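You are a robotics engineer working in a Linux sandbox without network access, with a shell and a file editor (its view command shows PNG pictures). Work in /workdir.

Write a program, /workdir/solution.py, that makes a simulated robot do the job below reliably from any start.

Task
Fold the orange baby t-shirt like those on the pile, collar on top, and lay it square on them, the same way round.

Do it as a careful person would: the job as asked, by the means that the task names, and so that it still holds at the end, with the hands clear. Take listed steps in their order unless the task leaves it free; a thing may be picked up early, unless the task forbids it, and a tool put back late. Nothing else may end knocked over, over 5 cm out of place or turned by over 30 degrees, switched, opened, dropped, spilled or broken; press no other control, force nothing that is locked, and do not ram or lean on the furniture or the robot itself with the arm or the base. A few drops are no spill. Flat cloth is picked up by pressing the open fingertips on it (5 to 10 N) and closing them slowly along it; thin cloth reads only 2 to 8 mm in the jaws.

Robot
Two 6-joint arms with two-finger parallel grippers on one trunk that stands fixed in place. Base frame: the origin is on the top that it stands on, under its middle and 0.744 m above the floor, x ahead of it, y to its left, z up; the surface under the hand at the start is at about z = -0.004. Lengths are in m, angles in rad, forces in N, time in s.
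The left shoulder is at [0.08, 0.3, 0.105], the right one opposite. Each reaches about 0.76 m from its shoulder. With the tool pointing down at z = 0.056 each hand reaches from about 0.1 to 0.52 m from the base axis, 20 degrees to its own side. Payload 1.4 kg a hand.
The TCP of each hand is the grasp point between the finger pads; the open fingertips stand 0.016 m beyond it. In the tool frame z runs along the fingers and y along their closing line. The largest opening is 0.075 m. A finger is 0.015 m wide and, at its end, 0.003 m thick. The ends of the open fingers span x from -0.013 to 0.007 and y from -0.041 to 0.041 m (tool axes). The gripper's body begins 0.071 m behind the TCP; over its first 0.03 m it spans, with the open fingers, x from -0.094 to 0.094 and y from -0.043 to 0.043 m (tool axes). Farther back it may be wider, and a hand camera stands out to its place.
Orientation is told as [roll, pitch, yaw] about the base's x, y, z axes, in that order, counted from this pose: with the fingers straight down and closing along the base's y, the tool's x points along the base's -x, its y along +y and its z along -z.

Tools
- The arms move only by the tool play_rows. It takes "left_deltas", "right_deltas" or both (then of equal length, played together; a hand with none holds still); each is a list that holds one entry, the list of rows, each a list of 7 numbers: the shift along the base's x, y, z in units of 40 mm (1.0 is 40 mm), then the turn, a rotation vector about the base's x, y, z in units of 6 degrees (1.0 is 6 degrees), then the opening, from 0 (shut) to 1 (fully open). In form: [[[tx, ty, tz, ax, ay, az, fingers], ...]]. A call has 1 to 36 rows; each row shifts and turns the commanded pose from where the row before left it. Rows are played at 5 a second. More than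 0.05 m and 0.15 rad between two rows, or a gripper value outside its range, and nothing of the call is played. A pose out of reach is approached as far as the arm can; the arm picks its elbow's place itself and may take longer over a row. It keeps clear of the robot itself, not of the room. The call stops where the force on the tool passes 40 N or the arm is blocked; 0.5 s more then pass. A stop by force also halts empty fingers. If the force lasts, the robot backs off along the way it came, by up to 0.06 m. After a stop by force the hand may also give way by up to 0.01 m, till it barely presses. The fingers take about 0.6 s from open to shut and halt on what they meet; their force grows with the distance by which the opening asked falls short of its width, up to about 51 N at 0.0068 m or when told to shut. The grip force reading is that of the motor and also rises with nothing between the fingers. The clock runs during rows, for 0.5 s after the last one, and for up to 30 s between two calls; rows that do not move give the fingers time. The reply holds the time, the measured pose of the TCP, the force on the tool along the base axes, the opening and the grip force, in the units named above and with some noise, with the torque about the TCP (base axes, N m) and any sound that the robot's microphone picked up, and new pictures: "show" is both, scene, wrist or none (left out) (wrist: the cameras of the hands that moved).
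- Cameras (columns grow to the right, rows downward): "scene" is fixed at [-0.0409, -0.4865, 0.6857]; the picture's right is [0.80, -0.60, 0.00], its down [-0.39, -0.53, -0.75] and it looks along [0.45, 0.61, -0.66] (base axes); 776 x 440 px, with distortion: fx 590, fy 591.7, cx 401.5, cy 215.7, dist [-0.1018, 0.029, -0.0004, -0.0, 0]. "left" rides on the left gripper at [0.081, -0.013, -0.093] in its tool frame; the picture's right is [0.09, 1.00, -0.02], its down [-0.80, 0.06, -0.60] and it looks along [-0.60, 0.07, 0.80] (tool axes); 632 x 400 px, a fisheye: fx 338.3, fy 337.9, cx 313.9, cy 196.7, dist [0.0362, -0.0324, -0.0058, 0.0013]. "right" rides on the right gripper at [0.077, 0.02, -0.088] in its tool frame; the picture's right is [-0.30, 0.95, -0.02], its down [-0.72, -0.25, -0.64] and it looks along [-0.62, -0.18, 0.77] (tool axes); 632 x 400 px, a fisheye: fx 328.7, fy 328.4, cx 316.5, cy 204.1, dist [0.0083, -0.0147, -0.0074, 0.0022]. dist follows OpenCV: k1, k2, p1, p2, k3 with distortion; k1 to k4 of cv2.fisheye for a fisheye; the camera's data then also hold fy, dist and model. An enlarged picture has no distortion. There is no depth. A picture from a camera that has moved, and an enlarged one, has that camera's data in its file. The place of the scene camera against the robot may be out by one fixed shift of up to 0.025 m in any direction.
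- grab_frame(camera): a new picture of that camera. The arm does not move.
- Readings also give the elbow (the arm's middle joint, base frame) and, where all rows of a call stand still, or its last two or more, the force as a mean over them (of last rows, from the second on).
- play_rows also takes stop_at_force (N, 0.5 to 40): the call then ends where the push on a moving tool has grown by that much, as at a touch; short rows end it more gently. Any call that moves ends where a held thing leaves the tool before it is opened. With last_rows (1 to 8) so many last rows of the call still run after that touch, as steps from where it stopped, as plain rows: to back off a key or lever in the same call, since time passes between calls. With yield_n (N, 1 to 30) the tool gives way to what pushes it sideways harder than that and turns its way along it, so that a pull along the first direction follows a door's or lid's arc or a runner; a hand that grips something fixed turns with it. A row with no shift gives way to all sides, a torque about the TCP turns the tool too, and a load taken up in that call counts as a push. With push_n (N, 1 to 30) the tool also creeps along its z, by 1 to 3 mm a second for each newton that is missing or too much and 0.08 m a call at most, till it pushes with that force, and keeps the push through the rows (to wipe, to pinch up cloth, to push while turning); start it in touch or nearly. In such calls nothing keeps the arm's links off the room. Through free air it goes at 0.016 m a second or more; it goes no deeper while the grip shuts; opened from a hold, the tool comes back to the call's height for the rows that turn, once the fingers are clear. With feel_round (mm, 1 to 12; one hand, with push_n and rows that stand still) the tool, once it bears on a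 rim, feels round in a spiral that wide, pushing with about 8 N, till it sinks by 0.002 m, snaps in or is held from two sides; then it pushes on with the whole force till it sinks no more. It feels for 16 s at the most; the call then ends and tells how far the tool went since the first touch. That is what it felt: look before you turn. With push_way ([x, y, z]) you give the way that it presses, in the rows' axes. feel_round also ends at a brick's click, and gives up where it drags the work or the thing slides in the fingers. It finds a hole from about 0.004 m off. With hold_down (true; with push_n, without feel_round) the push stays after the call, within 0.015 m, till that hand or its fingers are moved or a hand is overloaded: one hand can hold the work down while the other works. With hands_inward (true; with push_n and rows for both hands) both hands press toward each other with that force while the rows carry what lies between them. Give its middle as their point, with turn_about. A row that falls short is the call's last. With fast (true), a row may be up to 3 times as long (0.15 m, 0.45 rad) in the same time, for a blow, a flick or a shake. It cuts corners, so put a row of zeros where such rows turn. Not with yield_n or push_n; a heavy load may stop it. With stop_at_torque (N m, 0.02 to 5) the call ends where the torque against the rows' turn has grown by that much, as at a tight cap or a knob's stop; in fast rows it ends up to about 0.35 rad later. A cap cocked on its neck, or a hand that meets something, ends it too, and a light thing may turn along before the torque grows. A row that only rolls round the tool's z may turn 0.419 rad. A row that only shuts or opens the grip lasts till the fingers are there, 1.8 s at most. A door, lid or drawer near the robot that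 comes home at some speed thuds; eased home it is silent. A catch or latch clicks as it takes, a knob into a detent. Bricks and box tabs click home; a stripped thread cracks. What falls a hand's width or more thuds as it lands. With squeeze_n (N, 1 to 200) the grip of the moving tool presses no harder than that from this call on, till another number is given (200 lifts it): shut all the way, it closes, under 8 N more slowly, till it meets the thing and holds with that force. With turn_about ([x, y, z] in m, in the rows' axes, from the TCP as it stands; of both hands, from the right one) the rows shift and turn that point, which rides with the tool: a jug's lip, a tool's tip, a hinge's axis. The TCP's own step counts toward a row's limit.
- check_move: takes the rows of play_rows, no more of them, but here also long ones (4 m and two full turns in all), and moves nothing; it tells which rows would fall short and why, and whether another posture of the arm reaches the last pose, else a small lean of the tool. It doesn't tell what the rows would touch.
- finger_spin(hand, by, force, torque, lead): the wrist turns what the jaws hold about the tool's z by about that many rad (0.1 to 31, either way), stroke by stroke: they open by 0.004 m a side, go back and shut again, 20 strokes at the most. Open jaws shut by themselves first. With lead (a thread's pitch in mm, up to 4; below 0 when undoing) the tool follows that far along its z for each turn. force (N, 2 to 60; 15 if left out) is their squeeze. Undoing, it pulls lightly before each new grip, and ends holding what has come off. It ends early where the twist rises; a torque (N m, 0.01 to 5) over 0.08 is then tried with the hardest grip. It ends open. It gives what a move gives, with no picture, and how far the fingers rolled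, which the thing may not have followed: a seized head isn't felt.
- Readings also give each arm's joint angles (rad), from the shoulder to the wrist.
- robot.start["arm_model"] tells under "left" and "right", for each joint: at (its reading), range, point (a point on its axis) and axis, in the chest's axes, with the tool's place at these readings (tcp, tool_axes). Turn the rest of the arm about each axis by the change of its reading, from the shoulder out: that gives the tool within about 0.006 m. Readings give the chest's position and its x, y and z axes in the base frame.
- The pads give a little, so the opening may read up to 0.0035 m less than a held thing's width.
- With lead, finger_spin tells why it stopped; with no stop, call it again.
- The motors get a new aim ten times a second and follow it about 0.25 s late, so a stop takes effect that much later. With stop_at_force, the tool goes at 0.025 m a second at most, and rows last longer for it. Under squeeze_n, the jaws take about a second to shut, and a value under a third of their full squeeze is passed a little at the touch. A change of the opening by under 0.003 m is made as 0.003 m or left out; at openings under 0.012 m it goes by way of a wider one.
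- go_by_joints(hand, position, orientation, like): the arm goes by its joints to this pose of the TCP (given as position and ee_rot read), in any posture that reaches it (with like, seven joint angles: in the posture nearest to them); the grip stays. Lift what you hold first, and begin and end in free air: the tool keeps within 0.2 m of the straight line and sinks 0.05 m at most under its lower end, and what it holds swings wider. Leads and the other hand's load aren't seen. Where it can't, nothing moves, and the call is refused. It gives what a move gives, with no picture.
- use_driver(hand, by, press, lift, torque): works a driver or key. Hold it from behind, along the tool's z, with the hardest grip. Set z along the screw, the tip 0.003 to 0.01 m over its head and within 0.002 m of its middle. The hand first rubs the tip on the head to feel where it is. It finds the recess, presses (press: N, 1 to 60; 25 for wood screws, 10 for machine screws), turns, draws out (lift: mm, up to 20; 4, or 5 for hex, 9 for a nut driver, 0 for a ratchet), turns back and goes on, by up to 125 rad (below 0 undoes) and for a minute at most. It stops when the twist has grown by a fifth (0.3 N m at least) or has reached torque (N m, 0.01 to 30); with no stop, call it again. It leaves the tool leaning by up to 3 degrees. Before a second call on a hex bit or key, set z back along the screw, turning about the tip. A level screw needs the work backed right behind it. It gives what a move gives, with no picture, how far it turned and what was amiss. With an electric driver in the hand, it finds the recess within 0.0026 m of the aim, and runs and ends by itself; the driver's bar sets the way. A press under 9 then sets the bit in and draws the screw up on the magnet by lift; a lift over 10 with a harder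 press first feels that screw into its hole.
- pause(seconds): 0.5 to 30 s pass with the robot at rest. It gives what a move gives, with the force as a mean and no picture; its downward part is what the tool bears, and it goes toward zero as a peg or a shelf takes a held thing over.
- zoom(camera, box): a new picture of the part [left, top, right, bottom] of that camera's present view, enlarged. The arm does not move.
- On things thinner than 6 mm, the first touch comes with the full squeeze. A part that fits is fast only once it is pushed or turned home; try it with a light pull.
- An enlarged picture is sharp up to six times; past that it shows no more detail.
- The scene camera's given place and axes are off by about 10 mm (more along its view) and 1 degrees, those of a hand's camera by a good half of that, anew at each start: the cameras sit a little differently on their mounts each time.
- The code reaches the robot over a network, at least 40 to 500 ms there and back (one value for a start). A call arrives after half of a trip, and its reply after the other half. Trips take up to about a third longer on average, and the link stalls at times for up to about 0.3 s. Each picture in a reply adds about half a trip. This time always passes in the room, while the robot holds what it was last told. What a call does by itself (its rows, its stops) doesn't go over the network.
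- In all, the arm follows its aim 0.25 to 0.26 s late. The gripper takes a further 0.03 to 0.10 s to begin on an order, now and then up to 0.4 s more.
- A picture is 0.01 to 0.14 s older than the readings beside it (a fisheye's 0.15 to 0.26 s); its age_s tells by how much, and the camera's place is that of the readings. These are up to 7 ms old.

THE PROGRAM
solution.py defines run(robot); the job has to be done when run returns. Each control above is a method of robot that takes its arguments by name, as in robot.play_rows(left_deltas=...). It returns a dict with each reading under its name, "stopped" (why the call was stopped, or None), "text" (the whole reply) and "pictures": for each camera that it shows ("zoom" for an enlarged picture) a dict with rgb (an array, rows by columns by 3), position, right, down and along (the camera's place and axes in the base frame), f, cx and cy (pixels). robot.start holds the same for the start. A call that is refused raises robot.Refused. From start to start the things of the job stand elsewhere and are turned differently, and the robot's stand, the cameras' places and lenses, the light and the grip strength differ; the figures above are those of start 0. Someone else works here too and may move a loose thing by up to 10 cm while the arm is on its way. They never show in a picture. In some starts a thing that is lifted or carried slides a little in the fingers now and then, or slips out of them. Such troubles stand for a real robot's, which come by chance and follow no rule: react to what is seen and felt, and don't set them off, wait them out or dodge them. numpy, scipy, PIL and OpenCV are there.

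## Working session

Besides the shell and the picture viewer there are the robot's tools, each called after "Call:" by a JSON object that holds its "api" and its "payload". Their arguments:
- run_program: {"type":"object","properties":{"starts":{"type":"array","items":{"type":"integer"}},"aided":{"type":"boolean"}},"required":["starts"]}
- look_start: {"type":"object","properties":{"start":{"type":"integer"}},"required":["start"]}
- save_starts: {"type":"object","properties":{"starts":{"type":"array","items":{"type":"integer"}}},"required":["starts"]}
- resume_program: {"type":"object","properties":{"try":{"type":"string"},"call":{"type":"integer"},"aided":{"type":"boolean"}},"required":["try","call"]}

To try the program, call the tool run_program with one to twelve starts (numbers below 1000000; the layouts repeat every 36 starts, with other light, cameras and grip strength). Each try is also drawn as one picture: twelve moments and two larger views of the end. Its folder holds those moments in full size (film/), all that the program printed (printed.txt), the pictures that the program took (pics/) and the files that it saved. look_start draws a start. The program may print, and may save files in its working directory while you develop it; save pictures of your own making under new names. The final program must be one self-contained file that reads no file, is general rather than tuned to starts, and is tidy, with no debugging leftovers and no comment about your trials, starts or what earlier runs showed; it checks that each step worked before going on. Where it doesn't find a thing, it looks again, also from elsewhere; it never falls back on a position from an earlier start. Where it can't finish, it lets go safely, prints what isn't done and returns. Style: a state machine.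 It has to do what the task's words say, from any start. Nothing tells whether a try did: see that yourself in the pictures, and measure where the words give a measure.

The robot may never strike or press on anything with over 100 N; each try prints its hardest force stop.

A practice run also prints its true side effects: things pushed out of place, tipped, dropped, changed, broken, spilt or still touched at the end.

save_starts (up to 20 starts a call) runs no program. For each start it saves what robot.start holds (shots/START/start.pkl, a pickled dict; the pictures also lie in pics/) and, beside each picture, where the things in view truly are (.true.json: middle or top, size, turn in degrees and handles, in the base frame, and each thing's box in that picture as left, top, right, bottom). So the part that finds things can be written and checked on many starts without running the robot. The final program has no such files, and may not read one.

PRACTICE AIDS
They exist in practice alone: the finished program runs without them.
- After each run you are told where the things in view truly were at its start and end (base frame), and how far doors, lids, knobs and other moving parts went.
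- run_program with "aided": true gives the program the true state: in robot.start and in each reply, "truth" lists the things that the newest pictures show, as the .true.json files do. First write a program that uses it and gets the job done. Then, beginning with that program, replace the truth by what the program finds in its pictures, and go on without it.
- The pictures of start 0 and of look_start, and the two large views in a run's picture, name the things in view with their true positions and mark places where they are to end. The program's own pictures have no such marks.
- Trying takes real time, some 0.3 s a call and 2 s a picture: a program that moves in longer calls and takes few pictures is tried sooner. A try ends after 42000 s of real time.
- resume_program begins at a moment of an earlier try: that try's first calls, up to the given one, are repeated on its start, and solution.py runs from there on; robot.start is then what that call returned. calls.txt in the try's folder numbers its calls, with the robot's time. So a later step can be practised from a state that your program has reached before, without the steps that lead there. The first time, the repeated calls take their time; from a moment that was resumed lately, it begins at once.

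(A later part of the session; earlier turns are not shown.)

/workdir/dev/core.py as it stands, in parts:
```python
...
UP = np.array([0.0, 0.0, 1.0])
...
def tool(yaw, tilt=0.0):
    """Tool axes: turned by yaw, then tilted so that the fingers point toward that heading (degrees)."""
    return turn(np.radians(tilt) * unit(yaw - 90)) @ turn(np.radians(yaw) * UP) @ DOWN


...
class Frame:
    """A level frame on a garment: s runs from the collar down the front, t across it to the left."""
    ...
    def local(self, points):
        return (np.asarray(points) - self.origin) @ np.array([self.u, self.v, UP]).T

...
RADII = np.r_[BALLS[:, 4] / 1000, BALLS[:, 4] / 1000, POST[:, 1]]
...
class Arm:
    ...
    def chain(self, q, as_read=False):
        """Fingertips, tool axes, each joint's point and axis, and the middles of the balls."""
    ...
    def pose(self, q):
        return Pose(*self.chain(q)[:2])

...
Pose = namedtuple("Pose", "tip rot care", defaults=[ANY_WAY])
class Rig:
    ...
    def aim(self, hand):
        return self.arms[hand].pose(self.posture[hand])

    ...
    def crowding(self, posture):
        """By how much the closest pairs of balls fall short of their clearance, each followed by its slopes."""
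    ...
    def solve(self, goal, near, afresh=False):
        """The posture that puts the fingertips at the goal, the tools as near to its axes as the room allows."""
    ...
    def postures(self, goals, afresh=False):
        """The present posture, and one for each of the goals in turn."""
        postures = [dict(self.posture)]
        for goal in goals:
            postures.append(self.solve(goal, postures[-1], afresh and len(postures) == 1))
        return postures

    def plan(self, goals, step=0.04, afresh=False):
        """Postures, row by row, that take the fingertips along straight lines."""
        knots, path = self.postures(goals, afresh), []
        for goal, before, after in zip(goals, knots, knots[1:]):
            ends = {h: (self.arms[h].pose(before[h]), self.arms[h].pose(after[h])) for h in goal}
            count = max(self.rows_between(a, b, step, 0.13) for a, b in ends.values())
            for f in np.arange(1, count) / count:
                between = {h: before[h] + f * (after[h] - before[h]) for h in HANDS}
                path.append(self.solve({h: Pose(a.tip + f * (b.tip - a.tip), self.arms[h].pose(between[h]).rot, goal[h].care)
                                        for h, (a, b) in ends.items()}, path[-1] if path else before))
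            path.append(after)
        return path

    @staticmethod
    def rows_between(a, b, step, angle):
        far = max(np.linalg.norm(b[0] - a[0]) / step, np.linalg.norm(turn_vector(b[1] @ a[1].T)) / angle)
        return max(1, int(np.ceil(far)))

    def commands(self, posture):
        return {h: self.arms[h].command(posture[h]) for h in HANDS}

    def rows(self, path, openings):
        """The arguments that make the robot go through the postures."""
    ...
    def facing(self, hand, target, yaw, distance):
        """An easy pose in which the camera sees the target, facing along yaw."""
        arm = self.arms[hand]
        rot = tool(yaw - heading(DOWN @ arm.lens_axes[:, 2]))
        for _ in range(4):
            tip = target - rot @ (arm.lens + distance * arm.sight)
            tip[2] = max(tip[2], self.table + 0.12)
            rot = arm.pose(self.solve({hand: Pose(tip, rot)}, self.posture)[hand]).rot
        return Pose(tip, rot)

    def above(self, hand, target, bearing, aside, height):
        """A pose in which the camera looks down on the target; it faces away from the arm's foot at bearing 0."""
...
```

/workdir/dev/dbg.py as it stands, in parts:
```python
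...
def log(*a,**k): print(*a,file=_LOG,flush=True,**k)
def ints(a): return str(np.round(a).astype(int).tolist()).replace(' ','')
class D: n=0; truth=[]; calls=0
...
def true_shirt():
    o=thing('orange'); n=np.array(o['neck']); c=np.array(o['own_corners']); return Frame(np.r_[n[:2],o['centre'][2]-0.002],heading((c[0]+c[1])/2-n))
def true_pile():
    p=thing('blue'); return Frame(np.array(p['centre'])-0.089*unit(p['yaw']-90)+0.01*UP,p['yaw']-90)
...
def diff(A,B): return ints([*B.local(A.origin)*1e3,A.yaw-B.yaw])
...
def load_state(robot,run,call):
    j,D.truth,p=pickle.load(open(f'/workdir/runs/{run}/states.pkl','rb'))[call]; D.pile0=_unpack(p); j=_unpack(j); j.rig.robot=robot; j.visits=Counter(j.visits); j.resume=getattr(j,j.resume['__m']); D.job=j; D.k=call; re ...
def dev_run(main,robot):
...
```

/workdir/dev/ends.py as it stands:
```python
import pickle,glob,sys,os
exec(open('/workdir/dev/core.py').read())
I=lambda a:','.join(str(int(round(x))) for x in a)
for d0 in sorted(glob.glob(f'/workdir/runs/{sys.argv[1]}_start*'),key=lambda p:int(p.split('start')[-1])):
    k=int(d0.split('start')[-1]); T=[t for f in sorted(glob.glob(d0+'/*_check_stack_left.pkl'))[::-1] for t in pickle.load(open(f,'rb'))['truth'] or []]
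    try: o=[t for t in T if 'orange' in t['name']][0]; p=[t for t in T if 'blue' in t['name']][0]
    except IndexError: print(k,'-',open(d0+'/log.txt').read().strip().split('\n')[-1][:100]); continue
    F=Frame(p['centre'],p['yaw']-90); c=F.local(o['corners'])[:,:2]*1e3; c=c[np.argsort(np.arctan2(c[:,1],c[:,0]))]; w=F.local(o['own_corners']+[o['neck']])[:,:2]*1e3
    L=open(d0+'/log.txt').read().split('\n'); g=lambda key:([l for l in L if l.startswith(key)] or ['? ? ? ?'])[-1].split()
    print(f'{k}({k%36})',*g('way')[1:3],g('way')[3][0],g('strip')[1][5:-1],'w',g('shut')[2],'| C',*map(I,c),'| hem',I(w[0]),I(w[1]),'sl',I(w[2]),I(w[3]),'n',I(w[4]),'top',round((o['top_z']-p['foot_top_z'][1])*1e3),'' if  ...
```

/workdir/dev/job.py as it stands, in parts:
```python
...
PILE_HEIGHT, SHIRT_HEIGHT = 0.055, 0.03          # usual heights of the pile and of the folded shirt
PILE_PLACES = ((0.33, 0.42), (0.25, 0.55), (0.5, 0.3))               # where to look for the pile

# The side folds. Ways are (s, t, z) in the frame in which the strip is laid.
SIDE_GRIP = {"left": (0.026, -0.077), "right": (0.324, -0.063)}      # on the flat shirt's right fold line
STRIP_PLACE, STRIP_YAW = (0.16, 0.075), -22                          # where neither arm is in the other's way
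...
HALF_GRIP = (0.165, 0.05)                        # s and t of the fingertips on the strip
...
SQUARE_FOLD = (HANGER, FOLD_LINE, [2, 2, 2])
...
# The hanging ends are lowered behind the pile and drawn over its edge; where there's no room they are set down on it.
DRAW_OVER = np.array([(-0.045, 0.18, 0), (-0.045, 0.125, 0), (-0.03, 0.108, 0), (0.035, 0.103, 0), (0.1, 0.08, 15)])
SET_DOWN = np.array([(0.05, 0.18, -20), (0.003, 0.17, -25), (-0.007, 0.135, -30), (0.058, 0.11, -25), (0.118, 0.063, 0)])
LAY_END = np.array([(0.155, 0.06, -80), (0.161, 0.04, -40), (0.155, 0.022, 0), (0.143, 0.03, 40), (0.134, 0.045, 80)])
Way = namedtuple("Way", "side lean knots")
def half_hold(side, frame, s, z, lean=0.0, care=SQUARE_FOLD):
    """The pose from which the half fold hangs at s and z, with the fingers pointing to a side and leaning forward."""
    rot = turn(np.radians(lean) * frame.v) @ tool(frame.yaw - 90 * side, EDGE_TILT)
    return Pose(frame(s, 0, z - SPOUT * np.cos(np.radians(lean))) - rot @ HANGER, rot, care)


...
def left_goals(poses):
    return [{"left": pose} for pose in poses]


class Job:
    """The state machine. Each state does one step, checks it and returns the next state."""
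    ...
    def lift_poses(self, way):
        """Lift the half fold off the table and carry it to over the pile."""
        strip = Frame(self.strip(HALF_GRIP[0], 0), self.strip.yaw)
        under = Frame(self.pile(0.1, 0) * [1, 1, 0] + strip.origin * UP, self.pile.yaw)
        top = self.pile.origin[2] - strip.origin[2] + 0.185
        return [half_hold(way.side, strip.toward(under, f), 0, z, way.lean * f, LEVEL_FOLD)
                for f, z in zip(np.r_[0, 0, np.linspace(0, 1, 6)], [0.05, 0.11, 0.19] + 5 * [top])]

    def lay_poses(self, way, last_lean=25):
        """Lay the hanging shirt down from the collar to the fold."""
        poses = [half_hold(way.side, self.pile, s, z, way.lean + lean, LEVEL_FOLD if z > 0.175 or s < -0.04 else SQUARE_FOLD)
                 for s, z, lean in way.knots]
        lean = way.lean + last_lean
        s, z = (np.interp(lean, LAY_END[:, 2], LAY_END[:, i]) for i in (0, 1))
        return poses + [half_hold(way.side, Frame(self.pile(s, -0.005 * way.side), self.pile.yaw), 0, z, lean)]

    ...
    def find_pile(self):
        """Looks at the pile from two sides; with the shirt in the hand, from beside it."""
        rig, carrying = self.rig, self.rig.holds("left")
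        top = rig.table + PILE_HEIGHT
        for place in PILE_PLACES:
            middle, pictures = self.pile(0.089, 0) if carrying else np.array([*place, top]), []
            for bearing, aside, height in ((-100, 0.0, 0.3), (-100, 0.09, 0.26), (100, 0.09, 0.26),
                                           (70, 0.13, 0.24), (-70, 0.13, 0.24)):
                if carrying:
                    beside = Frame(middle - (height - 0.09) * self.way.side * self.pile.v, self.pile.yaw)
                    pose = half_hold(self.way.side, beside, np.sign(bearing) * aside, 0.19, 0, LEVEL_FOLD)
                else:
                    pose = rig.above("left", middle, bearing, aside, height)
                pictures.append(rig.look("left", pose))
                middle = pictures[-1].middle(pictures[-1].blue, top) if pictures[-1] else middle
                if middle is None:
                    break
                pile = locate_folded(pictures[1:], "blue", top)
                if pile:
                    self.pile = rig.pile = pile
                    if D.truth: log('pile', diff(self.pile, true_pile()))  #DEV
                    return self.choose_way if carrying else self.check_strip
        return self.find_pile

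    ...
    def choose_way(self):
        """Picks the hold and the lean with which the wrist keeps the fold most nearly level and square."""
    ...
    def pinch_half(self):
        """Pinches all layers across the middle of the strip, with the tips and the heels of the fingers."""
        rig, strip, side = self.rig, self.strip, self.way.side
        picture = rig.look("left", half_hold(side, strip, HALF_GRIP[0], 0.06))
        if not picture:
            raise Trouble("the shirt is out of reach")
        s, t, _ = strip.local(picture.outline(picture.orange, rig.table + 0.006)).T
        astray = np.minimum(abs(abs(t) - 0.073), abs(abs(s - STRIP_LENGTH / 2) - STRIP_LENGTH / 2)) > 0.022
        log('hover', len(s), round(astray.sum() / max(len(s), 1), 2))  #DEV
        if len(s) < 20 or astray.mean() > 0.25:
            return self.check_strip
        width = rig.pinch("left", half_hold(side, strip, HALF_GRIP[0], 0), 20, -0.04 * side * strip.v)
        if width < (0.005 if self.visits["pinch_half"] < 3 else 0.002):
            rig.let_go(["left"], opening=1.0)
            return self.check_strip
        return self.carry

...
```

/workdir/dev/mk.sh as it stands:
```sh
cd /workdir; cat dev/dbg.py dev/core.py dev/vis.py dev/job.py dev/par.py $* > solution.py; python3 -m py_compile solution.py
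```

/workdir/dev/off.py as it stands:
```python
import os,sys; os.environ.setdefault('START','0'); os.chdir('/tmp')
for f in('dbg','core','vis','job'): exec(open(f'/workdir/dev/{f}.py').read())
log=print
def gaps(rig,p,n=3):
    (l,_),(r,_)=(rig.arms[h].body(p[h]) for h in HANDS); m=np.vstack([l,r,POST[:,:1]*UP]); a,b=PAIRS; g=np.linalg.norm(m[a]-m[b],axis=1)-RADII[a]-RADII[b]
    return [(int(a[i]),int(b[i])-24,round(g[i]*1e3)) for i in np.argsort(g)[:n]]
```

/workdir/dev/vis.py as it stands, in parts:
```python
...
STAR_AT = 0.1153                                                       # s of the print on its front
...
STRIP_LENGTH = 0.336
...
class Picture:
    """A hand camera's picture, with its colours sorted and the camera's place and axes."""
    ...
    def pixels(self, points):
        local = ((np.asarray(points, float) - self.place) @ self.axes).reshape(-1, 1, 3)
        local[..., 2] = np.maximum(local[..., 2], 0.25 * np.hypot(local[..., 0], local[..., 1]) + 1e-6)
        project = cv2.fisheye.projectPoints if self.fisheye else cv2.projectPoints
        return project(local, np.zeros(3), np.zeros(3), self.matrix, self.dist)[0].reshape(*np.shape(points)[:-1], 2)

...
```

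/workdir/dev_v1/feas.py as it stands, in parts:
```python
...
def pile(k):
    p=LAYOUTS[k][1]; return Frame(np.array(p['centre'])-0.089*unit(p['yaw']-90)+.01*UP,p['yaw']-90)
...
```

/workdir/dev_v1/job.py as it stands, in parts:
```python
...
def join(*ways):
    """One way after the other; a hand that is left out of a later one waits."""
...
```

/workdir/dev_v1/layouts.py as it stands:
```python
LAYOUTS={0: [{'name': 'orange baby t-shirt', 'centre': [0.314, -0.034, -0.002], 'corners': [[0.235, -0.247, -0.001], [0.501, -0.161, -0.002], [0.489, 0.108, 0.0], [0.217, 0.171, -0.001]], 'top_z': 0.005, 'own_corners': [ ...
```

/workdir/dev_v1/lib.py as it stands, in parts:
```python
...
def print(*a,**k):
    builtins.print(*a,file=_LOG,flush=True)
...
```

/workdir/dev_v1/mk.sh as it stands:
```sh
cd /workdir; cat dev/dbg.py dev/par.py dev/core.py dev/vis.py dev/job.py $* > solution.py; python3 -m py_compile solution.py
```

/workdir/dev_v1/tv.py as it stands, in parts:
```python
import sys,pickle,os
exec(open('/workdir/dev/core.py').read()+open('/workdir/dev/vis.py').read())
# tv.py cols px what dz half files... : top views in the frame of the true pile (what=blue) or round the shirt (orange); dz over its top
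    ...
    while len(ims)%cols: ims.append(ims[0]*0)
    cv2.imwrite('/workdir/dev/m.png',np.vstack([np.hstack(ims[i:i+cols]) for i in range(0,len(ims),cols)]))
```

```bash
cd /workdir && python3 - <<'E'
import re
p='dev/core.py'; s=open(p).read()
old=s[s.index("    def plan(self"):s.index("    @staticmethod\n    def rows_between")]
new='''    def plan(self, goals, step=0.04, afresh=False):
        """Postures, row by row, that take the fingertips along straight lines; afresh, the first leg may curve."""
        knots, path = self.postures(goals, afresh), []
        for goal, before, after in zip(goals, knots, knots[1:]):
            ends = {h: (self.arms[h].pose(before[h]), self.arms[h].pose(after[h])) for h in goal}
            swing = max(abs(after[h] - before[h]).max() for h in goal)
            count = max(int(swing / 0.15), *(self.rows_between(a, b, step, 0.13) for a, b in ends.values()))
            for f in np.arange(1, count) / count:
                between = {}
                for h, (a, b) in ends.items():
                    tip, rot, _ = self.arms[h].pose(before[h] + f * (after[h] - before[h]))
                    line = a.tip + f * (b.tip - a.tip)
                    curve = np.r_[tip[:2], max(tip[2], line[2])]
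                    between[h] = Pose(curve, rot) if afresh and before is knots[0] else Pose(line, rot, goal[h].care)
                path.append(self.solve(between, path[-1] if path else before))
            path.append(after)
        return path

'''
s=s.replace(old,new)
s=s.replace("rot = arm.pose(self.solve({hand: Pose(tip, rot)}, self.posture)[hand]).rot","rot = arm.pose(self.solve({hand: Pose(tip, rot)}, self.posture, afresh=True)[hand]).rot")
open(p,'w').write(s)
E
cat > dev/feas6.py <<'E'
exec(open('/workdir/dev/off.py').read()); exec(open('/workdir/dev/layouts.py').read())
class R:
    def check_move(**k): return dict(text='')
def go(j,name,pose,top,out):
    rig=j.rig; arm=rig.arms['left']; path=[rig.posture]+rig.plan([{'left':pose}],afresh=True); q=np.array([p['left'] for p in path]); rig.posture=path[-1]
    jump=np.degrees(abs(np.diff(q,axis=0)).max()); cl=1; lo=1
    for x in q:
        tip,rot,_,_,balls=arm.chain(x); pts=np.vstack([balls[8:],tip+rot@[0,.04,0],tip+rot@[0,-.04,0]]); r=np.r_[RADII[8:24],0,0]; l=j.pile.local(pts)
        cl=min(cl,(np.linalg.norm(l-np.clip(l,[0,-.085,-1],[.18,.085,top]),axis=1)-r).min()); lo=min(lo,(pts[:,2]-r).min()-rig.table)
    g=min(rig.crowding(p)[:,0].min() for p in path)
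    tip,rot,_=arm.pose(q[-1]); lens=tip+rot@arm.lens
    bad=jump>15 or cl<.03 or g<-.012
    if bad or V: out.append(f'{name}:n{len(q)} j{jump:.0f} c{cl*1e3:.0f} lo{lo*1e3:.0f} g{g*1e3:.0f}')
    return lens,rot@arm.sight
V=int(os.environ.get('V',0))
def one(k):
    R.start=pickle.load(open(f'/workdir/shots/{k}/start.pkl','rb')); D.truth=LAYOUTS[k]; j=Job(R); rig=j.rig; j.pile=true_pile(); rig.table=true_shirt().origin[2]; out=[]
    j.strip=Frame([*STRIP_PLACE,rig.table],STRIP_YAW)
    rig.posture=rig.postures([{'left':Pose(j.strip(.022,-.09,.07),tool(STRIP_YAW))}])[-1]
    c=j.pile(.089,0); L=[]
    for i,(b,a,h) in enumerate(PILE_VIEWS[:3]):
        lens,sight=go(j,f'p{i}',rig.above('left',c if i else np.array([*PILE_PLACES[0],.05]),b,a,h),0,out); d=(c-lens)/np.linalg.norm(c-lens); L.append(d); 
        if V or np.degrees(np.arccos(d@sight))>(15 if i else 38): out.append(f'off{i} {np.degrees(np.arccos(d@sight)):.0f}')
    out.append(f'base {np.degrees(np.arccos(L[1]@L[2])):.0f}')
    rig.pile=j.pile
    lens,_=go(j,'strip',rig.facing('left',j.strip(.168,0),STRIP_YAW-90,.31),0,out); out.append(ints(j.strip.local(lens)*1e3))
    globals()['log']=lambda *a:0; j.choose_way()
    go(j,'hover',half_hold(j.way.side,j.strip,HALF_GRIP[0],.06),0,out)
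    rig.posture=rig.postures(left_goals(j.lift_poses(j.way)+j.lay_poses(j.way)))[-1]; a=rig.aim('left')
    rig.posture=rig.postures(left_goals([Pose(a.tip+.06*j.pile.u+.13*UP,a.rot,SQUARE_FOLD)]))[-1]
    rig.pile=Frame(j.pile(0,0,.03),j.pile.yaw)
    lens,sight=go(j,'check',rig.above('left',rig.pile(.089,0),-100*j.way.side,0,.28),.04,out); out.append(ints(j.pile.local(lens)*1e3))
    go(j,'park',Pose(np.array([.33,.06,.15]),tool(0,10)),.04,out)
    return f'{k} {j.way.side} {j.way.lean} '+' | '.join(out)
from multiprocessing import Pool
with Pool(4) as p:
    for l in p.imap(one,list(map(int,sys.argv[1:])) or range(36)): print(l)
E
python3 - <<'E'
p='/workdir/dev/job.py'; s=open(p).read()
s=s.replace('''            for bearing, aside, height in ((-100, 0.0, 0.3), (-100, 0.09, 0.26), (100, 0.09, 0.26),
                                           (70, 0.13, 0.24), (-70, 0.13, 0.24)):
''','''            for bearing, aside, height in PILE_VIEWS:
''')
s=s.replace('''# where to look for the pile
''','''# where to look for the pile
PILE_VIEWS = ((100, 0.0, 0.3), (100, 0.09, 0.26), (-100, 0.09, 0.26), (-70, 0.13, 0.24), (70, 0.13, 0.24))
''')
open(p,'w').write(s)
E
nproc; time python3 dev/feas6.py
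```

```text
2
0 -1 0 base 38 | [133,142,273] | [59,4,310]
1 1 0 base 38 | [138,146,271] | [67,-20,310]
2 1 0 base 38 | [148,143,274] | [61,-10,310]
3 1 0 base 38 | [141,152,269] | [69,-23,310]
4 1 0 base 38 | [133,142,273] | [59,-2,310]
5 -1 0 base 38 | [156,170,259] | [59,1,310]
6 1 0 base 38 | [155,161,264] | [63,-14,310]
7 -1 0 base 38 | [155,172,257] | [63,16,310]
8 1 0 base 38 | [151,157,267] | [61,-11,310]
9 1 0 base 38 | [142,152,269] | [59,-1,310]
10 1 -60 base 38 | [162,172,257] | [73,-25,310]
11 1 -60 base 38 | [158,169,260] | [85,-30,310]
12 1 0 base 38 | [156,158,266] | [63,-15,310]
13 -1 0 base 38 | [158,163,263] | [59,5,310]
14 1 0 base 38 | [145,157,266] | [67,-20,310]
15 1 0 base 38 | [140,144,273] | [70,-23,310]
16 1 0 base 38 | [143,144,273] | [76,-27,310]
17 1 0 base 38 | [148,163,262] | [63,-15,310]
18 1 0 base 38 | [156,174,256] | [87,-30,310]
19 1 -60 base 38 | [137,150,269] | [73,-25,310]
20 -1 0 base 38 | [155,163,263] | [60,6,310]
21 1 0 base 38 | [141,152,268] | [60,-5,310]
22 1 0 base 38 | [132,142,273] | [62,-10,310]
23 1 0 base 38 | [144,165,261] | [62,-13,310]
24 1 -60 off0 40 | base 38 | [150,159,266] | [80,-29,310]
25 1 0 base 38 | [146,157,266] | [61,-11,310]
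26 1 0 base 38 | [140,146,272] | [69,-22,310]
27 1 0 base 38 | [146,161,264] | [60,-8,310]
28 -1 0 base 38 | [141,147,272] | [60,9,310]
29 1 0 base 38 | [144,154,268] | [59,0,310]
30 1 0 base 38 | [160,165,262] | [60,-8,310]
31 1 -60 base 38 | [152,174,256] | [77,-27,310]
32 1 0 base 38 | [143,154,268] | [59,-4,310]
33 1 -60 base 38 | [144,155,267] | [67,-20,310]
34 -1 0 base 38 | [142,159,265] | [59,5,310]
35 1 0 base 38 | [151,161,264] | [61,-9,310]
real	0m45.987s
user	1m29.523s
sys	0m0.160s
```

```bash
cd /workdir && python3 - <<'E'
p='/workdir/dev/job.py'; s=open(p).read()
s=s.replace('''        astray = np.minimum(abs(abs(t) - 0.073), abs(abs(s - STRIP_LENGTH / 2) - STRIP_LENGTH / 2)) > 0.022
''','''        astray = np.min([abs(abs(t) - 0.073), abs(s), abs(s - STRIP_LENGTH), np.hypot(s - STAR_AT, t) - 0.04], 0) > 0.022
''')
s=s.replace("(-0.03, 0.108, 0), (0.035, 0.103, 0), (0.1, 0.08, 15)])","(-0.03, 0.108, 0), (0.03, 0.103, 0), (0.094, 0.08, 15)])")
s=s.replace("(0.003, 0.17, -25), (-0.007, 0.135, -30), (0.058, 0.11, -25), (0.118, 0.063, 0)])","(-0.003, 0.17, -25), (-0.013, 0.135, -30), (0.052, 0.11, -25), (0.112, 0.063, 0)])")
s=s.replace("[(0.155, 0.06, -80), (0.161, 0.04, -40), (0.155, 0.022, 0), (0.143, 0.03, 40), (0.134, 0.045, 80)]","[(0.155, 0.06, -80), (0.158, 0.04, -40), (0.149, 0.022, 0), (0.137, 0.03, 40), (0.128, 0.045, 80)]")
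open(p,'w').write(s)
E
bash dev/mk.sh
python3 - <<'E'
p='/workdir/dev/ends.py'; s=open(p).read()
s=s.replace("'| C',*map(I,c),","'| seen',g('seen')[1],")
open(p,'w').write(s)
E
```

```text
(no output)
```

Call:
{"api": "run_program", "payload": {"starts": [216,217,220,221,226,228,229,234,237,240,244,247], "aided": true}}

```text
start 216: the program ran to its end; ended at 167 s after 84 calls; force stops 0; side effects: none; picture: runs/045_start216/film.png
truly, at the start (base frame, m): orange baby t-shirt middle [0.314, -0.034, -0.002], its own corners (two of the hem, then the upper outer ends) [[0.501, -0.161, -0.002], [0.489, 0.108, 0.0], [0.217, 0.171, -0.001], [0.235, -0.247, -0.001]], the middle of its top edge [0.153, -0.041, -0.002], 100% lying open; folded blue baby t-shirt middle [0.328, 0.35, 0.046], turned 108.0 degrees; folded yellow baby t-shirt middle [0.325, 0.339, 0.026], turned 109.0 degrees; folded green baby t-shirt middle [0.328, 0.347, 0.006], turned 107.0 degrees
truly, at the end (base frame, m): orange baby t-shirt middle [0.342, 0.362, 0.069], its own corners (two of the hem, then the upper outer ends) [[0.291, 0.315, 0.066], [0.263, 0.366, 0.067], [0.333, 0.326, 0.065], [0.278, 0.356, 0.065]], the middle of its top edge [0.255, 0.332, 0.058], 29% lying open; folded blue baby t-shirt middle [0.328, 0.35, 0.046], turned 108.0 degrees; folded yellow baby t-shirt middle [0.325, 0.339, 0.026], turned 109.0 degrees; folded green baby t-shirt middle [0.328, 0.347, 0.006], turned 107.0 degrees
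The shirt is folded and lies on the pile.

start 217: the program ran to its end; ended at 130 s after 81 calls; force stops 0; side effects: none; picture: runs/045_start217/film.png
truly, at the start (base frame, m): orange baby t-shirt middle [0.322, 0.052, -0.004], its own corners (two of the hem, then the upper outer ends) [[0.476, -0.114, -0.004], [0.526, 0.15, -0.002], [0.275, 0.274, -0.004], [0.197, -0.137, -0.003]], the middle of its top edge [0.164, 0.082, -0.005], 100% lying open; folded blue baby t-shirt middle [0.359, 0.402, 0.044], turned 67.0 degrees; folded yellow baby t-shirt middle [0.355, 0.406, 0.024], turned 68.0 degrees; folded green baby t-shirt middle [0.362, 0.408, 0.004], turned 66.0 degrees
truly, at the end (base frame, m): orange baby t-shirt middle [0.367, 0.399, 0.068], its own corners (two of the hem, then the upper outer ends) [[0.269, 0.381, 0.064], [0.299, 0.454, 0.063], [0.334, 0.372, 0.068], [0.34, 0.439, 0.07]], the middle of its top edge [0.292, 0.436, 0.064], 28% lying open; folded blue baby t-shirt middle [0.359, 0.402, 0.044], turned 67.0 degrees; folded yellow baby t-shirt middle [0.355, 0.406, 0.024], turned 68.0 degrees; folded green baby t-shirt middle [0.362, 0.408, 0.004], turned 66.0 degrees
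The shirt is folded and lies on the pile.

start 220: the program ran to its end; ended at 136 s after 81 calls; force stops 0; side effects: none; picture: runs/045_start220/film.png
truly, at the start (base frame, m): orange baby t-shirt middle [0.348, -0.004, -0.006], its own corners (two of the hem, then the upper outer ends) [[0.526, -0.144, -0.006], [0.534, 0.125, -0.004], [0.266, 0.207, -0.005], [0.254, -0.211, -0.005]], the middle of its top edge [0.187, 0.001, -0.006], 100% lying open; folded blue baby t-shirt middle [0.397, 0.419, 0.042], turned 105.0 degrees; folded yellow baby t-shirt middle [0.394, 0.409, 0.022], turned 106.0 degrees; folded green baby t-shirt middle [0.398, 0.416, 0.002], turned 104.0 degrees
truly, at the end (base frame, m): orange baby t-shirt middle [0.404, 0.416, 0.065], its own corners (two of the hem, then the upper outer ends) [[0.329, 0.346, 0.064], [0.298, 0.436, 0.062], [0.413, 0.379, 0.062], [0.363, 0.439, 0.067]], the middle of its top edge [0.325, 0.409, 0.059], 28% lying open; folded green baby t-shirt middle [0.398, 0.416, 0.002], turned 104.0 degrees
The shirt is folded and lies on the pile.

start 221: the program ran to its end; ended at 157 s after 81 calls; force stops 0; side effects: none; picture: runs/045_start221/film.png
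truly, at the start (base frame, m): orange baby t-shirt middle [0.323, 0.02, -0.003], its own corners (two of the hem, then the upper outer ends) [[0.506, -0.113, -0.003], [0.503, 0.156, -0.001], [0.233, 0.229, -0.002], [0.237, -0.189, -0.002]], the middle of its top edge [0.162, 0.019, -0.003], 100% lying open; folded blue baby t-shirt middle [0.248, 0.405, 0.045], turned 122.0 degrees; folded yellow baby t-shirt middle [0.248, 0.399, 0.025], turned 123.0 degrees; folded green baby t-shirt middle [0.25, 0.406, 0.005], turned 120.0 degrees
truly, at the end (base frame, m): orange baby t-shirt middle [0.27, 0.417, 0.07], its own corners (two of the hem, then the upper outer ends) [[0.242, 0.35, 0.062], [0.198, 0.404, 0.062], [0.286, 0.381, 0.065], [0.216, 0.419, 0.075]], the middle of its top edge [0.192, 0.372, 0.057], 27% lying open; folded blue baby t-shirt middle [0.248, 0.405, 0.045], turned 122.0 degrees; folded yellow baby t-shirt middle [0.248, 0.399, 0.025], turned 123.0 degrees; folded green baby t-shirt middle [0.25, 0.406, 0.005], turned 120.0 degrees
The shirt is folded and lies on the pile.

start 226: the program ran to its end; ended at 160 s after 81 calls; force stops 0; side effects: none; picture: runs/045_start226/film.png
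truly, at the start (base frame, m): orange baby t-shirt middle [0.322, 0.086, -0.008], its own corners (two of the hem, then the upper outer ends) [[0.503, -0.05, -0.008], [0.505, 0.219, -0.006], [0.236, 0.295, -0.007], [0.233, -0.123, -0.007]], the middle of its top edge [0.161, 0.087, -0.008], 100% lying open; folded blue baby t-shirt middle [0.473, 0.412, 0.04], turned 48.0 degrees; folded yellow baby t-shirt middle [0.469, 0.411, 0.02], turned 50.0 degrees; folded green baby t-shirt middle [0.477, 0.41, 0.0], turned 47.0 degrees
truly, at the end (base frame, m): orange baby t-shirt middle [0.486, 0.393, 0.064], its own corners (two of the hem, then the upper outer ends) [[0.411, 0.409, 0.056], [0.459, 0.463, 0.055], [0.455, 0.371, 0.061], [0.468, 0.455, 0.069]], the middle of its top edge [0.418, 0.462, 0.052], 29% lying open; folded blue baby t-shirt middle [0.473, 0.412, 0.04], turned 48.0 degrees; folded yellow baby t-shirt middle [0.469, 0.411, 0.02], turned 50.0 degrees; folded green baby t-shirt middle [0.477, 0.41, 0.0], turned 47.0 degrees
The shirt is folded and lies on the pile.

start 228: the program ran to its end; ended at 157 s after 84 calls; force stops 0; side effects: none; picture: runs/045_start228/film.png
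truly, at the start (base frame, m): orange baby t-shirt middle [0.292, -0.086, -0.007], its own corners (two of the hem, then the upper outer ends) [[0.48, -0.213, -0.007], [0.468, 0.056, -0.005], [0.196, 0.119, -0.007], [0.214, -0.298, -0.006]], the middle of its top edge [0.131, -0.093, -0.008], 100% lying open; folded blue baby t-shirt middle [0.269, 0.312, 0.041], turned 64.0 degrees; folded yellow baby t-shirt middle [0.266, 0.318, 0.021], turned 65.0 degrees; folded green baby t-shirt middle [0.273, 0.319, 0.0], turned 62.0 degrees
truly, at the end (base frame, m): orange baby t-shirt middle [0.284, 0.307, 0.066], its own corners (two of the hem, then the upper outer ends) [[0.205, 0.284, 0.058], [0.285, 0.376, 0.061], [0.239, 0.311, 0.06], [0.252, 0.346, 0.067]], the middle of its top edge [0.212, 0.353, 0.052], 30% lying open; folded blue baby t-shirt middle [0.269, 0.312, 0.041], turned 64.0 degrees; folded yellow baby t-shirt middle [0.266, 0.318, 0.021], turned 65.0 degrees; folded green baby t-shirt middle [0.273, 0.319, 0.0], turned 62.0 degrees
The shirt is folded and lies on the pile.

start 229: the program ran to its end; ended at 161 s after 82 calls; force stops 0; side effects: none; picture: runs/045_start229/film.png
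truly, at the start (base frame, m): orange baby t-shirt middle [0.252, 0.06, -0.006], its own corners (two of the hem, then the upper outer ends) [[0.438, -0.069, -0.007], [0.43, 0.2, -0.004], [0.158, 0.266, -0.006], [0.171, -0.152, -0.006]], the middle of its top edge [0.092, 0.055, -0.007], 100% lying open; folded blue baby t-shirt middle [0.355, 0.361, 0.041], turned 111.0 degrees; folded yellow baby t-shirt middle [0.353, 0.354, 0.021], turned 112.0 degrees; folded green baby t-shirt middle [0.356, 0.36, 0.001], turned 109.0 degrees
truly, at the end (base frame, m): orange baby t-shirt middle [0.373, 0.374, 0.065], its own corners (two of the hem, then the upper outer ends) [[0.32, 0.304, 0.064], [0.295, 0.369, 0.062], [0.373, 0.333, 0.062], [0.331, 0.361, 0.069]], the middle of its top edge [0.288, 0.344, 0.054], 29% lying open; folded blue baby t-shirt middle [0.355, 0.361, 0.041], turned 111.0 degrees; folded yellow baby t-shirt middle [0.353, 0.354, 0.021], turned 112.0 degrees; folded green baby t-shirt middle [0.356, 0.36, 0.001], turned 109.0 degrees
The shirt is folded and lies on the pile.

start 234: the program ran to its end; ended at 148 s after 81 calls; force stops 0; side effects: none; picture: runs/045_start234/film.png
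truly, at the start (base frame, m): orange baby t-shirt middle [0.266, 0.055, 0.0], its own corners (two of the hem, then the upper outer ends) [[0.425, -0.106, 0.0], [0.466, 0.16, 0.002], [0.211, 0.275, 0.001], [0.147, -0.138, 0.001]], the middle of its top edge [0.107, 0.08, 0.0], 100% lying open; folded blue baby t-shirt middle [0.204, 0.494, 0.048], turned 57.0 degrees; folded yellow baby t-shirt middle [0.201, 0.492, 0.028], turned 58.0 degrees; folded green baby t-shirt middle [0.209, 0.493, 0.008], turned 56.0 degrees
truly, at the end (base frame, m): orange baby t-shirt middle [0.218, 0.476, 0.07], its own corners (two of the hem, then the upper outer ends) [[0.136, 0.489, 0.069], [0.158, 0.538, 0.069], [0.195, 0.463, 0.07], [0.153, 0.495, 0.066]], the middle of its top edge [0.148, 0.527, 0.072], 30% lying open
The shirt is folded and lies on the pile.

start 237: the program ran to its end; ended at 171 s after 84 calls; force stops 0; side effects: none; picture: runs/045_start237/film.png
truly, at the start (base frame, m): orange baby t-shirt middle [0.286, 0.005, -0.002], its own corners (two of the hem, then the upper outer ends) [[0.41, -0.185, -0.002], [0.503, 0.068, 0.0], [0.276, 0.231, -0.001], [0.132, -0.161, -0.001]], the middle of its top edge [0.135, 0.06, -0.002], 100% lying open; folded blue baby t-shirt middle [0.246, 0.398, 0.046], turned 108.0 degrees; folded yellow baby t-shirt middle [0.244, 0.388, 0.026], turned 110.0 degrees; folded green baby t-shirt middle [0.247, 0.396, 0.006], turned 107.0 degrees
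truly, at the end (base frame, m): orange baby t-shirt middle [0.269, 0.399, 0.07], its own corners (two of the hem, then the upper outer ends) [[0.217, 0.331, 0.061], [0.183, 0.411, 0.069], [0.265, 0.362, 0.065], [0.224, 0.421, 0.073]], the middle of its top edge [0.182, 0.375, 0.059], 28% lying open; folded blue baby t-shirt middle [0.246, 0.398, 0.046], turned 108.0 degrees
The shirt is folded and lies on the pile.

start 240: the program ran to its end; ended at 140 s after 87 calls; force stops 0; side effects: none; picture: runs/045_start240/film.png
truly, at the start (base frame, m): orange baby t-shirt middle [0.258, 0.062, -0.001], its own corners (two of the hem, then the upper outer ends) [[0.361, -0.139, -0.001], [0.48, 0.102, 0.001], [0.272, 0.289, 0.0], [0.086, -0.086, 0.0]], the middle of its top edge [0.113, 0.134, -0.002], 100% lying open; folded blue baby t-shirt middle [0.559, 0.287, 0.047], turned 16.0 degrees; folded yellow baby t-shirt middle [0.555, 0.288, 0.027], turned 17.0 degrees; folded green baby t-shirt middle [0.562, 0.283, 0.007], turned 15.0 degrees
truly, at the end (base frame, m): orange baby t-shirt middle [0.562, 0.258, 0.069], its own corners (two of the hem, then the upper outer ends) [[0.499, 0.321, 0.064], [0.593, 0.35, 0.067], [0.528, 0.258, 0.066], [0.587, 0.312, 0.07]], the middle of its top edge [0.536, 0.348, 0.059], 29% lying open; folded blue baby t-shirt middle [0.559, 0.287, 0.047], turned 16.0 degrees; folded yellow baby t-shirt middle [0.555, 0.288, 0.027], turned 17.0 degrees; folded green baby t-shirt middle [0.562, 0.283, 0.007], turned 15.0 degrees
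The shirt is folded and lies on the pile.

start 244: the program ran to its end; ended at 147 s after 82 calls; force stops 0; side effects: none; picture: runs/045_start244/film.png
truly, at the start (base frame, m): orange baby t-shirt middle [0.268, -0.005, -0.001], its own corners (two of the hem, then the upper outer ends) [[0.475, -0.096, -0.001], [0.417, 0.166, 0.001], [0.137, 0.18, 0.0], [0.228, -0.228, 0.0]], the middle of its top edge [0.111, -0.04, -0.001], 100% lying open; folded blue baby t-shirt middle [0.404, 0.412, 0.047], turned 125.0 degrees; folded yellow baby t-shirt middle [0.405, 0.409, 0.027], turned 126.0 degrees; folded green baby t-shirt middle [0.406, 0.417, 0.007], turned 123.0 degrees
truly, at the end (base frame, m): orange baby t-shirt middle [0.417, 0.424, 0.071], its own corners (two of the hem, then the upper outer ends) [[0.38, 0.342, 0.065], [0.34, 0.402, 0.068], [0.445, 0.389, 0.066], [0.363, 0.426, 0.071]], the middle of its top edge [0.34, 0.374, 0.059], 28% lying open; folded blue baby t-shirt middle [0.404, 0.412, 0.047], turned 125.0 degrees; folded yellow baby t-shirt middle [0.405, 0.409, 0.027], turned 126.0 degrees; folded green baby t-shirt middle [0.406, 0.417, 0.007], turned 123.0 degrees
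The shirt is folded and lies on the pile.

start 247: the program ran to its end; ended at 140 s after 88 calls; force stops 0; side effects: none; picture: runs/045_start247/film.png
truly, at the start (base frame, m): orange baby t-shirt middle [0.284, 0.16, 0.001], its own corners (two of the hem, then the upper outer ends) [[0.471, 0.032, 0.001], [0.462, 0.301, 0.003], [0.19, 0.366, 0.002], [0.204, -0.052, 0.002]], the middle of its top edge [0.124, 0.155, 0.0], 100% lying open; folded blue baby t-shirt middle [0.289, 0.557, 0.049], turned 72.0 degrees; folded yellow baby t-shirt middle [0.284, 0.56, 0.029], turned 73.0 degrees; folded green baby t-shirt middle [0.292, 0.563, 0.009], turned 70.0 degrees
truly, at the end (base frame, m): orange baby t-shirt middle [0.31, 0.546, 0.072], its own corners (two of the hem, then the upper outer ends) [[0.239, 0.538, 0.07], [0.256, 0.621, 0.065], [0.289, 0.518, 0.07], [0.278, 0.596, 0.073]], the middle of its top edge [0.221, 0.576, 0.061], 29% lying open
The shirt is folded and lies on the pile.
```

```bash
cd /workdir && cat > dev/ev.py <<'E'
# ev.py RUN [cols px]: top views of the final packet in the program's own pile frame (green = pile box, cyan = pile outline) + compact numbers
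import sys,pickle,os,glob
exec(open('/workdir/dev/core.py').read()+open('/workdir/dev/vis.py').read())
I=lambda a:','.join(str(int(round(x))) for x in a)
cols=int(sys.argv[2]) if sys.argv[2:] else 6; px=int(sys.argv[3]) if sys.argv[3:] else 230; half=.125; ims=[]
for d0 in sorted([d for r in sys.argv[1].split(',') for d in glob.glob(f'/workdir/runs/{r}*')],key=lambda p:int(p.split('start')[-1].split('_')[0])):
    k=int(d0.split('start')[-1].split('_')[0]); L=open(d0+'/log.txt').read().split('\n'); g=lambda key:([l for l in L if l.startswith(key)] or ['? ? ? ?'])[-1].split()
    fs=sorted(glob.glob(d0+'/*_check_stack_left.pkl'))
    if not fs: print(k,'-',[l for l in L if l][-1][:100]); continue
    S=pickle.load(open(d0+'/states.pkl','rb')); j=S[max(S)][0]; P=Frame(j['pile']['origin'],j['pile']['yaw']); d=pickle.load(open(fs[-1],'rb')); c=Picture(d['pic'],d['pose'])
    F=Frame(P(.089,0,.018),P.yaw); gr=np.linspace(half,-half,px); Sg,Tg=np.meshgrid(gr,gr,indexing='ij'); uv=c.pixels(F(Sg[...,None],Tg[...,None])).astype(np.float32)
    im=cv2.remap(c.rgb,uv[...,0],uv[...,1],cv2.INTER_LINEAR)[:,:,::-1].copy(); Q=lambda s,t:(int((half-t)/2/half*px),int((half-s)/2/half*px))
    cv2.rectangle(im,Q(.089,.0815),Q(-.089,-.0815),(0,255,0),1); cv2.putText(im,f'{k}({k%36})',(4,14),0,0.5,(0,0,255),1); ims.append(im)
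    T=[t for f in sorted(glob.glob(d0+'/[0-9]*.pkl'))[::-1] for t in pickle.load(open(f,'rb'))['truth'] or []]; extra=''
    if T:
        o=[t for t in T if 'orange' in t['name']][0]; p=[t for t in T if 'blue' in t['name']][0]; B=Frame(p['centre'],p['yaw']-90); w=B.local(o['own_corners']+[o['neck'],o['centre']])[:,:2]*1e3
        extra=f"| hem {I(w[0])} {I(w[1])} sl {I(w[2])} {I(w[3])} n {I(w[4])} c {I(w[5])} top {round((o['top_z']-p['foot_top_z'][1])*1e3)} pe {g('pile [')[1]}"+('' if g('end')[-1]=='[0,0,0,0]' else ' blue'+g('end')[-1])
    print(f'{k}({k%36})',*g('way')[1:5],g('strip')[1][5:-1],'w',g('shut')[2],'seen',g('seen')[1],extra)
while len(ims)%cols: ims.append(ims[0]*0)
cv2.imwrite('/workdir/dev/m.png',np.vstack([np.hstack(ims[i:i+cols]) for i in range(0,len(ims),cols)]))
E
python3 dev/ev.py 045 4 300; for k in hover hang 'pile fit' chk '!!' '??' 'no sight'; do echo "$k: $(grep -h "^ *$k" runs/045_*/log.txt | cut -c1-38 | sed "s/^ *$k//; s/ \[\[.*//" | tr '\n' ';')"; done
```

```text
216(0) -1 0 d 94 153,146,136 w 7.0 seen [-9,5,11,7] | hem -46,-22 -57,35 sl -3,-24 -46,21 n -75,5 c 17,7 top 37 pe [8,0,-9,1]
217(1) 1 0 d 94 151,142,131 w 6.9 seen [-9,5,2,-2] | hem -75,-54 -76,24 sl -11,-37 -32,27 n -75,5 c 9,0 top 37 pe [0,-1,-7,-1]
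220(4) 1 0 d 94 149,142,132 w 7.6 seen [0,5,-7,-8] | hem -85,-53 -91,42 sl 5,-43 -28,28 n -72,9 c 6,-5 top 33 pe [9,-10,-3,0]
221(5) 1 0 t 112 156,145,130 w 7.0 seen [-15,2,17,-14] | hem -34,-43 -43,26 sl 20,-40 -20,29 n -65,2 c 25,-1 top 35 pe [-5,9,1,1]
226(10) 1 -60 d 94 158,146,129 w 7.2 seen [-12,2,17,-11] | hem -44,-44 -45,29 sl 14,-43 -32,29 n -74,0 c 22,-5 top 40 pe [-4,1,-2,1]
228(12) 1 0 t 112 159,150,137 w 7.0 seen [-12,5,14,9] | hem -45,-53 -14,65 sl -27,-14 -30,23 n -69,12 c 16,2 top 38 pe [-9,-4,-4,0]
229(13) -1 0 d 94 163,148,127 w 6.8 seen [-9,-1,14,4] | hem -53,-41 -53,29 sl 7,-33 -22,9 n -69,8 c 21,6 top 32 pe [0,0,-4,-1]
234(18) 1 0 d 94 169,154,132 w 6.6 seen [-21,14,14,-8] | hem -54,-41 -63,12 sl 9,-31 -43,-27 n -65,-3 c 22,-7 top 31 pe [-9,-2,0,2]
237(21) 1 0 t 112 149,143,135 w 7.2 seen [-15,11,17,-11] | hem -48,-55 -56,32 sl 7,-40 -14,29 n -68,-2 c 22,-6 top 39 pe [-1,2,-6,0]
240(24) 1 -60 d 94 155,148,139 w 5.9 seen [-18,8,17,-11] | hem -49,-48 -51,50 sl 19,-38 -16,34 n -65,-5 c 29,-5 top 34 pe [4,8,-8,0]
244(28) -1 0 d 94 150,142,131 w 8.0 seen [-6,-4,8,-2] | hem -60,-44 -58,29 sl 20,-42 -26,35 n -74,6 c 18,2 top 36 pe [-4,9,-5,-1]
247(31) 1 -60 d 94 153,148,143 w 6.9 seen [-15,2,14,-11] | hem -42,-34 -51,51 sl 12,-37 -23,34 n -71,-3 c 23,-4 top 33 pe [-11,-1,0,0]
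hover:  301 0.0; 371 0.04; 374 0.0; 372 0.1; 380 0.1; 397 0.04; 252 0.0; 407 0.04; 375 0.1; 402 0.05; 242 0.0; 424 0.09;
hang:  [-6,-4,-7,-24]; [-6,-4,-7,-11]; [-6,-4,-130,-11]; [-6,-4,-118,-5]; [-3,-4,-91,-5]; [-9,-4,-112,-5]; [-9,-7,-4,-33]; [-9,-7,-7,-5]; [-6,-4,-127,-5]; [-21,-7,-88,-5]; [-12,-28,-1,-8]; [-24,-7,-82,-5];
pile fit:  blue 2 1.0 dh -2 miss 1.0; blue 2 0.95 dh -1 miss 0.3; blue 2 1.0 dh 1 miss 0.4; blue 2 0.99 dh 4 miss 1.8; blue 2 1.0 dh 0 miss 0.3; blue 2 0.94 dh -2 miss 0.3; blue 2 1.0 dh -2 miss 0.6; blue 2 0.94 dh 4 miss 0.7; blue 2 0.99 dh -1 miss 0.6; blue 2 0.96 dh 1 miss 0.8; blue 2 1.0 dh 2 miss 0.3; blue 2 1.0 dh 5 miss 0.9;
chk: 
!!: 
??: 
no sight:  right -25 True None;
```

View /workdir/dev/m.png

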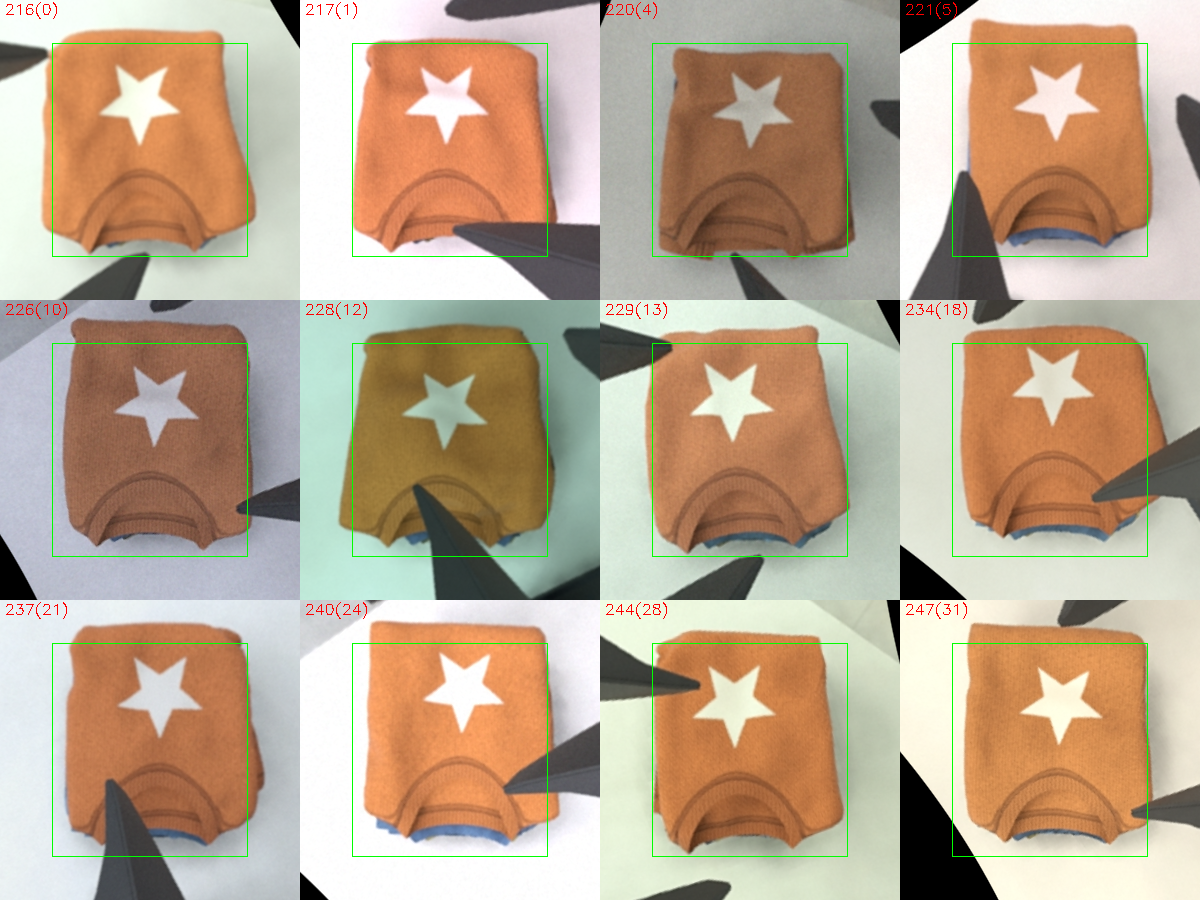

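```bash
cd /workdir && mkdir -p dev_v3 && cp dev/{core,vis,job,dbg}.py dev_v3/ && python3 - <<'E'
p='/workdir/dev/job.py'; s=open(p).read()
s=s.replace("(-0.03, 0.108, 0), (0.03, 0.103, 0), (0.094, 0.08, 15)])","(-0.03, 0.108, 0), (0.025, 0.103, 0), (0.087, 0.08, 15)])")
s=s.replace("(0.05, 0.18, -20), (-0.003, 0.17, -25), (-0.013, 0.135, -30), (0.052, 0.11, -25), (0.112, 0.063, 0)])","(0.04, 0.18, -20), (-0.013, 0.17, -25), (-0.023, 0.135, -30), (0.042, 0.11, -25), (0.102, 0.063, 0)])")
s=s.replace("[(0.155, 0.06, -80), (0.158, 0.04, -40), (0.149, 0.022, 0), (0.137, 0.03, 40), (0.128, 0.045, 80)]","[(0.142, 0.06, -80), (0.145, 0.04, -40), (0.141, 0.022, 0), (0.127, 0.03, 40), (0.118, 0.045, 80)]")
s=s.replace("half_hold(way.side, Frame(self.pile(s, -0.005 * way.side), self.pile.yaw), 0, z, lean)","half_hold(way.side, self.pile, s, z, lean)")
open(p,'w').write(s)
E
bash dev/mk.sh; grep -h '^way' runs/045_*/log.txt | cut -c1-130
```

```text
way -1 0 d 94 3.0 [[0,2,-13],[12,22,-22],[9,28,-6],[1,1,-18],[0,0,0],[0,0,10],[0,0,17]]
way 1 0 d 94 4.0 [[0,6,3],[2,25,5],[2,20,23],[7,5,39],[3,3,34],[1,1,31],[0,0,25]]
way 1 0 d 94 0.2 [[0,-3,-18],[0,-5,-24],[0,-2,-11],[0,0,-6],[0,0,-3],[0,0,-2],[0,0,2]]
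way 1 0 t 112 5.9 [[0,-6,-25],[-2,-19,-35],[-22,-24,-23],[-24,-23,-16],[-1,-1,-28],[0,0,0],[0,0,21]]
way 1 -60 d 94 5.7 [[0,1,-65],[0,2,-77],[0,2,-77],[0,0,-77],[0,0,-72],[0,0,-66],[0,0,-59]]
way 1 0 t 112 0.7 [[0,-1,-5],[0,0,-20],[-8,1,-12],[-6,-1,-4],[0,0,-25],[0,0,0],[0,0,25]]
way -1 0 d 94 1.2 [[0,2,-12],[1,10,-28],[0,3,-14],[0,0,-2],[0,0,0],[0,0,9],[0,0,15]]
way 1 0 d 94 12.6 [[3,38,11],[5,81,7],[14,42,71],[14,29,70],[8,12,76],[2,1,78],[1,1,69]]
way 1 0 t 112 3.4 [[0,-3,-18],[-1,-8,-32],[-16,-13,-23],[-19,-11,-18],[0,0,-25],[0,0,0],[0,0,25]]
way 1 -60 d 94 7.1 [[0,1,-75],[0,2,-81],[0,2,-82],[0,0,-81],[0,0,-78],[0,0,-75],[-2,1,-71]]
way -1 0 d 94 0.7 [[0,1,-7],[0,1,-6],[0,0,0],[0,0,0],[0,0,0],[0,0,12],[0,0,15]]
way 1 -60 d 94 6.9 [[0,2,-73],[0,5,-87],[0,5,-87],[0,2,-87],[0,0,-81],[0,0,-74],[0,1,-67]]
```

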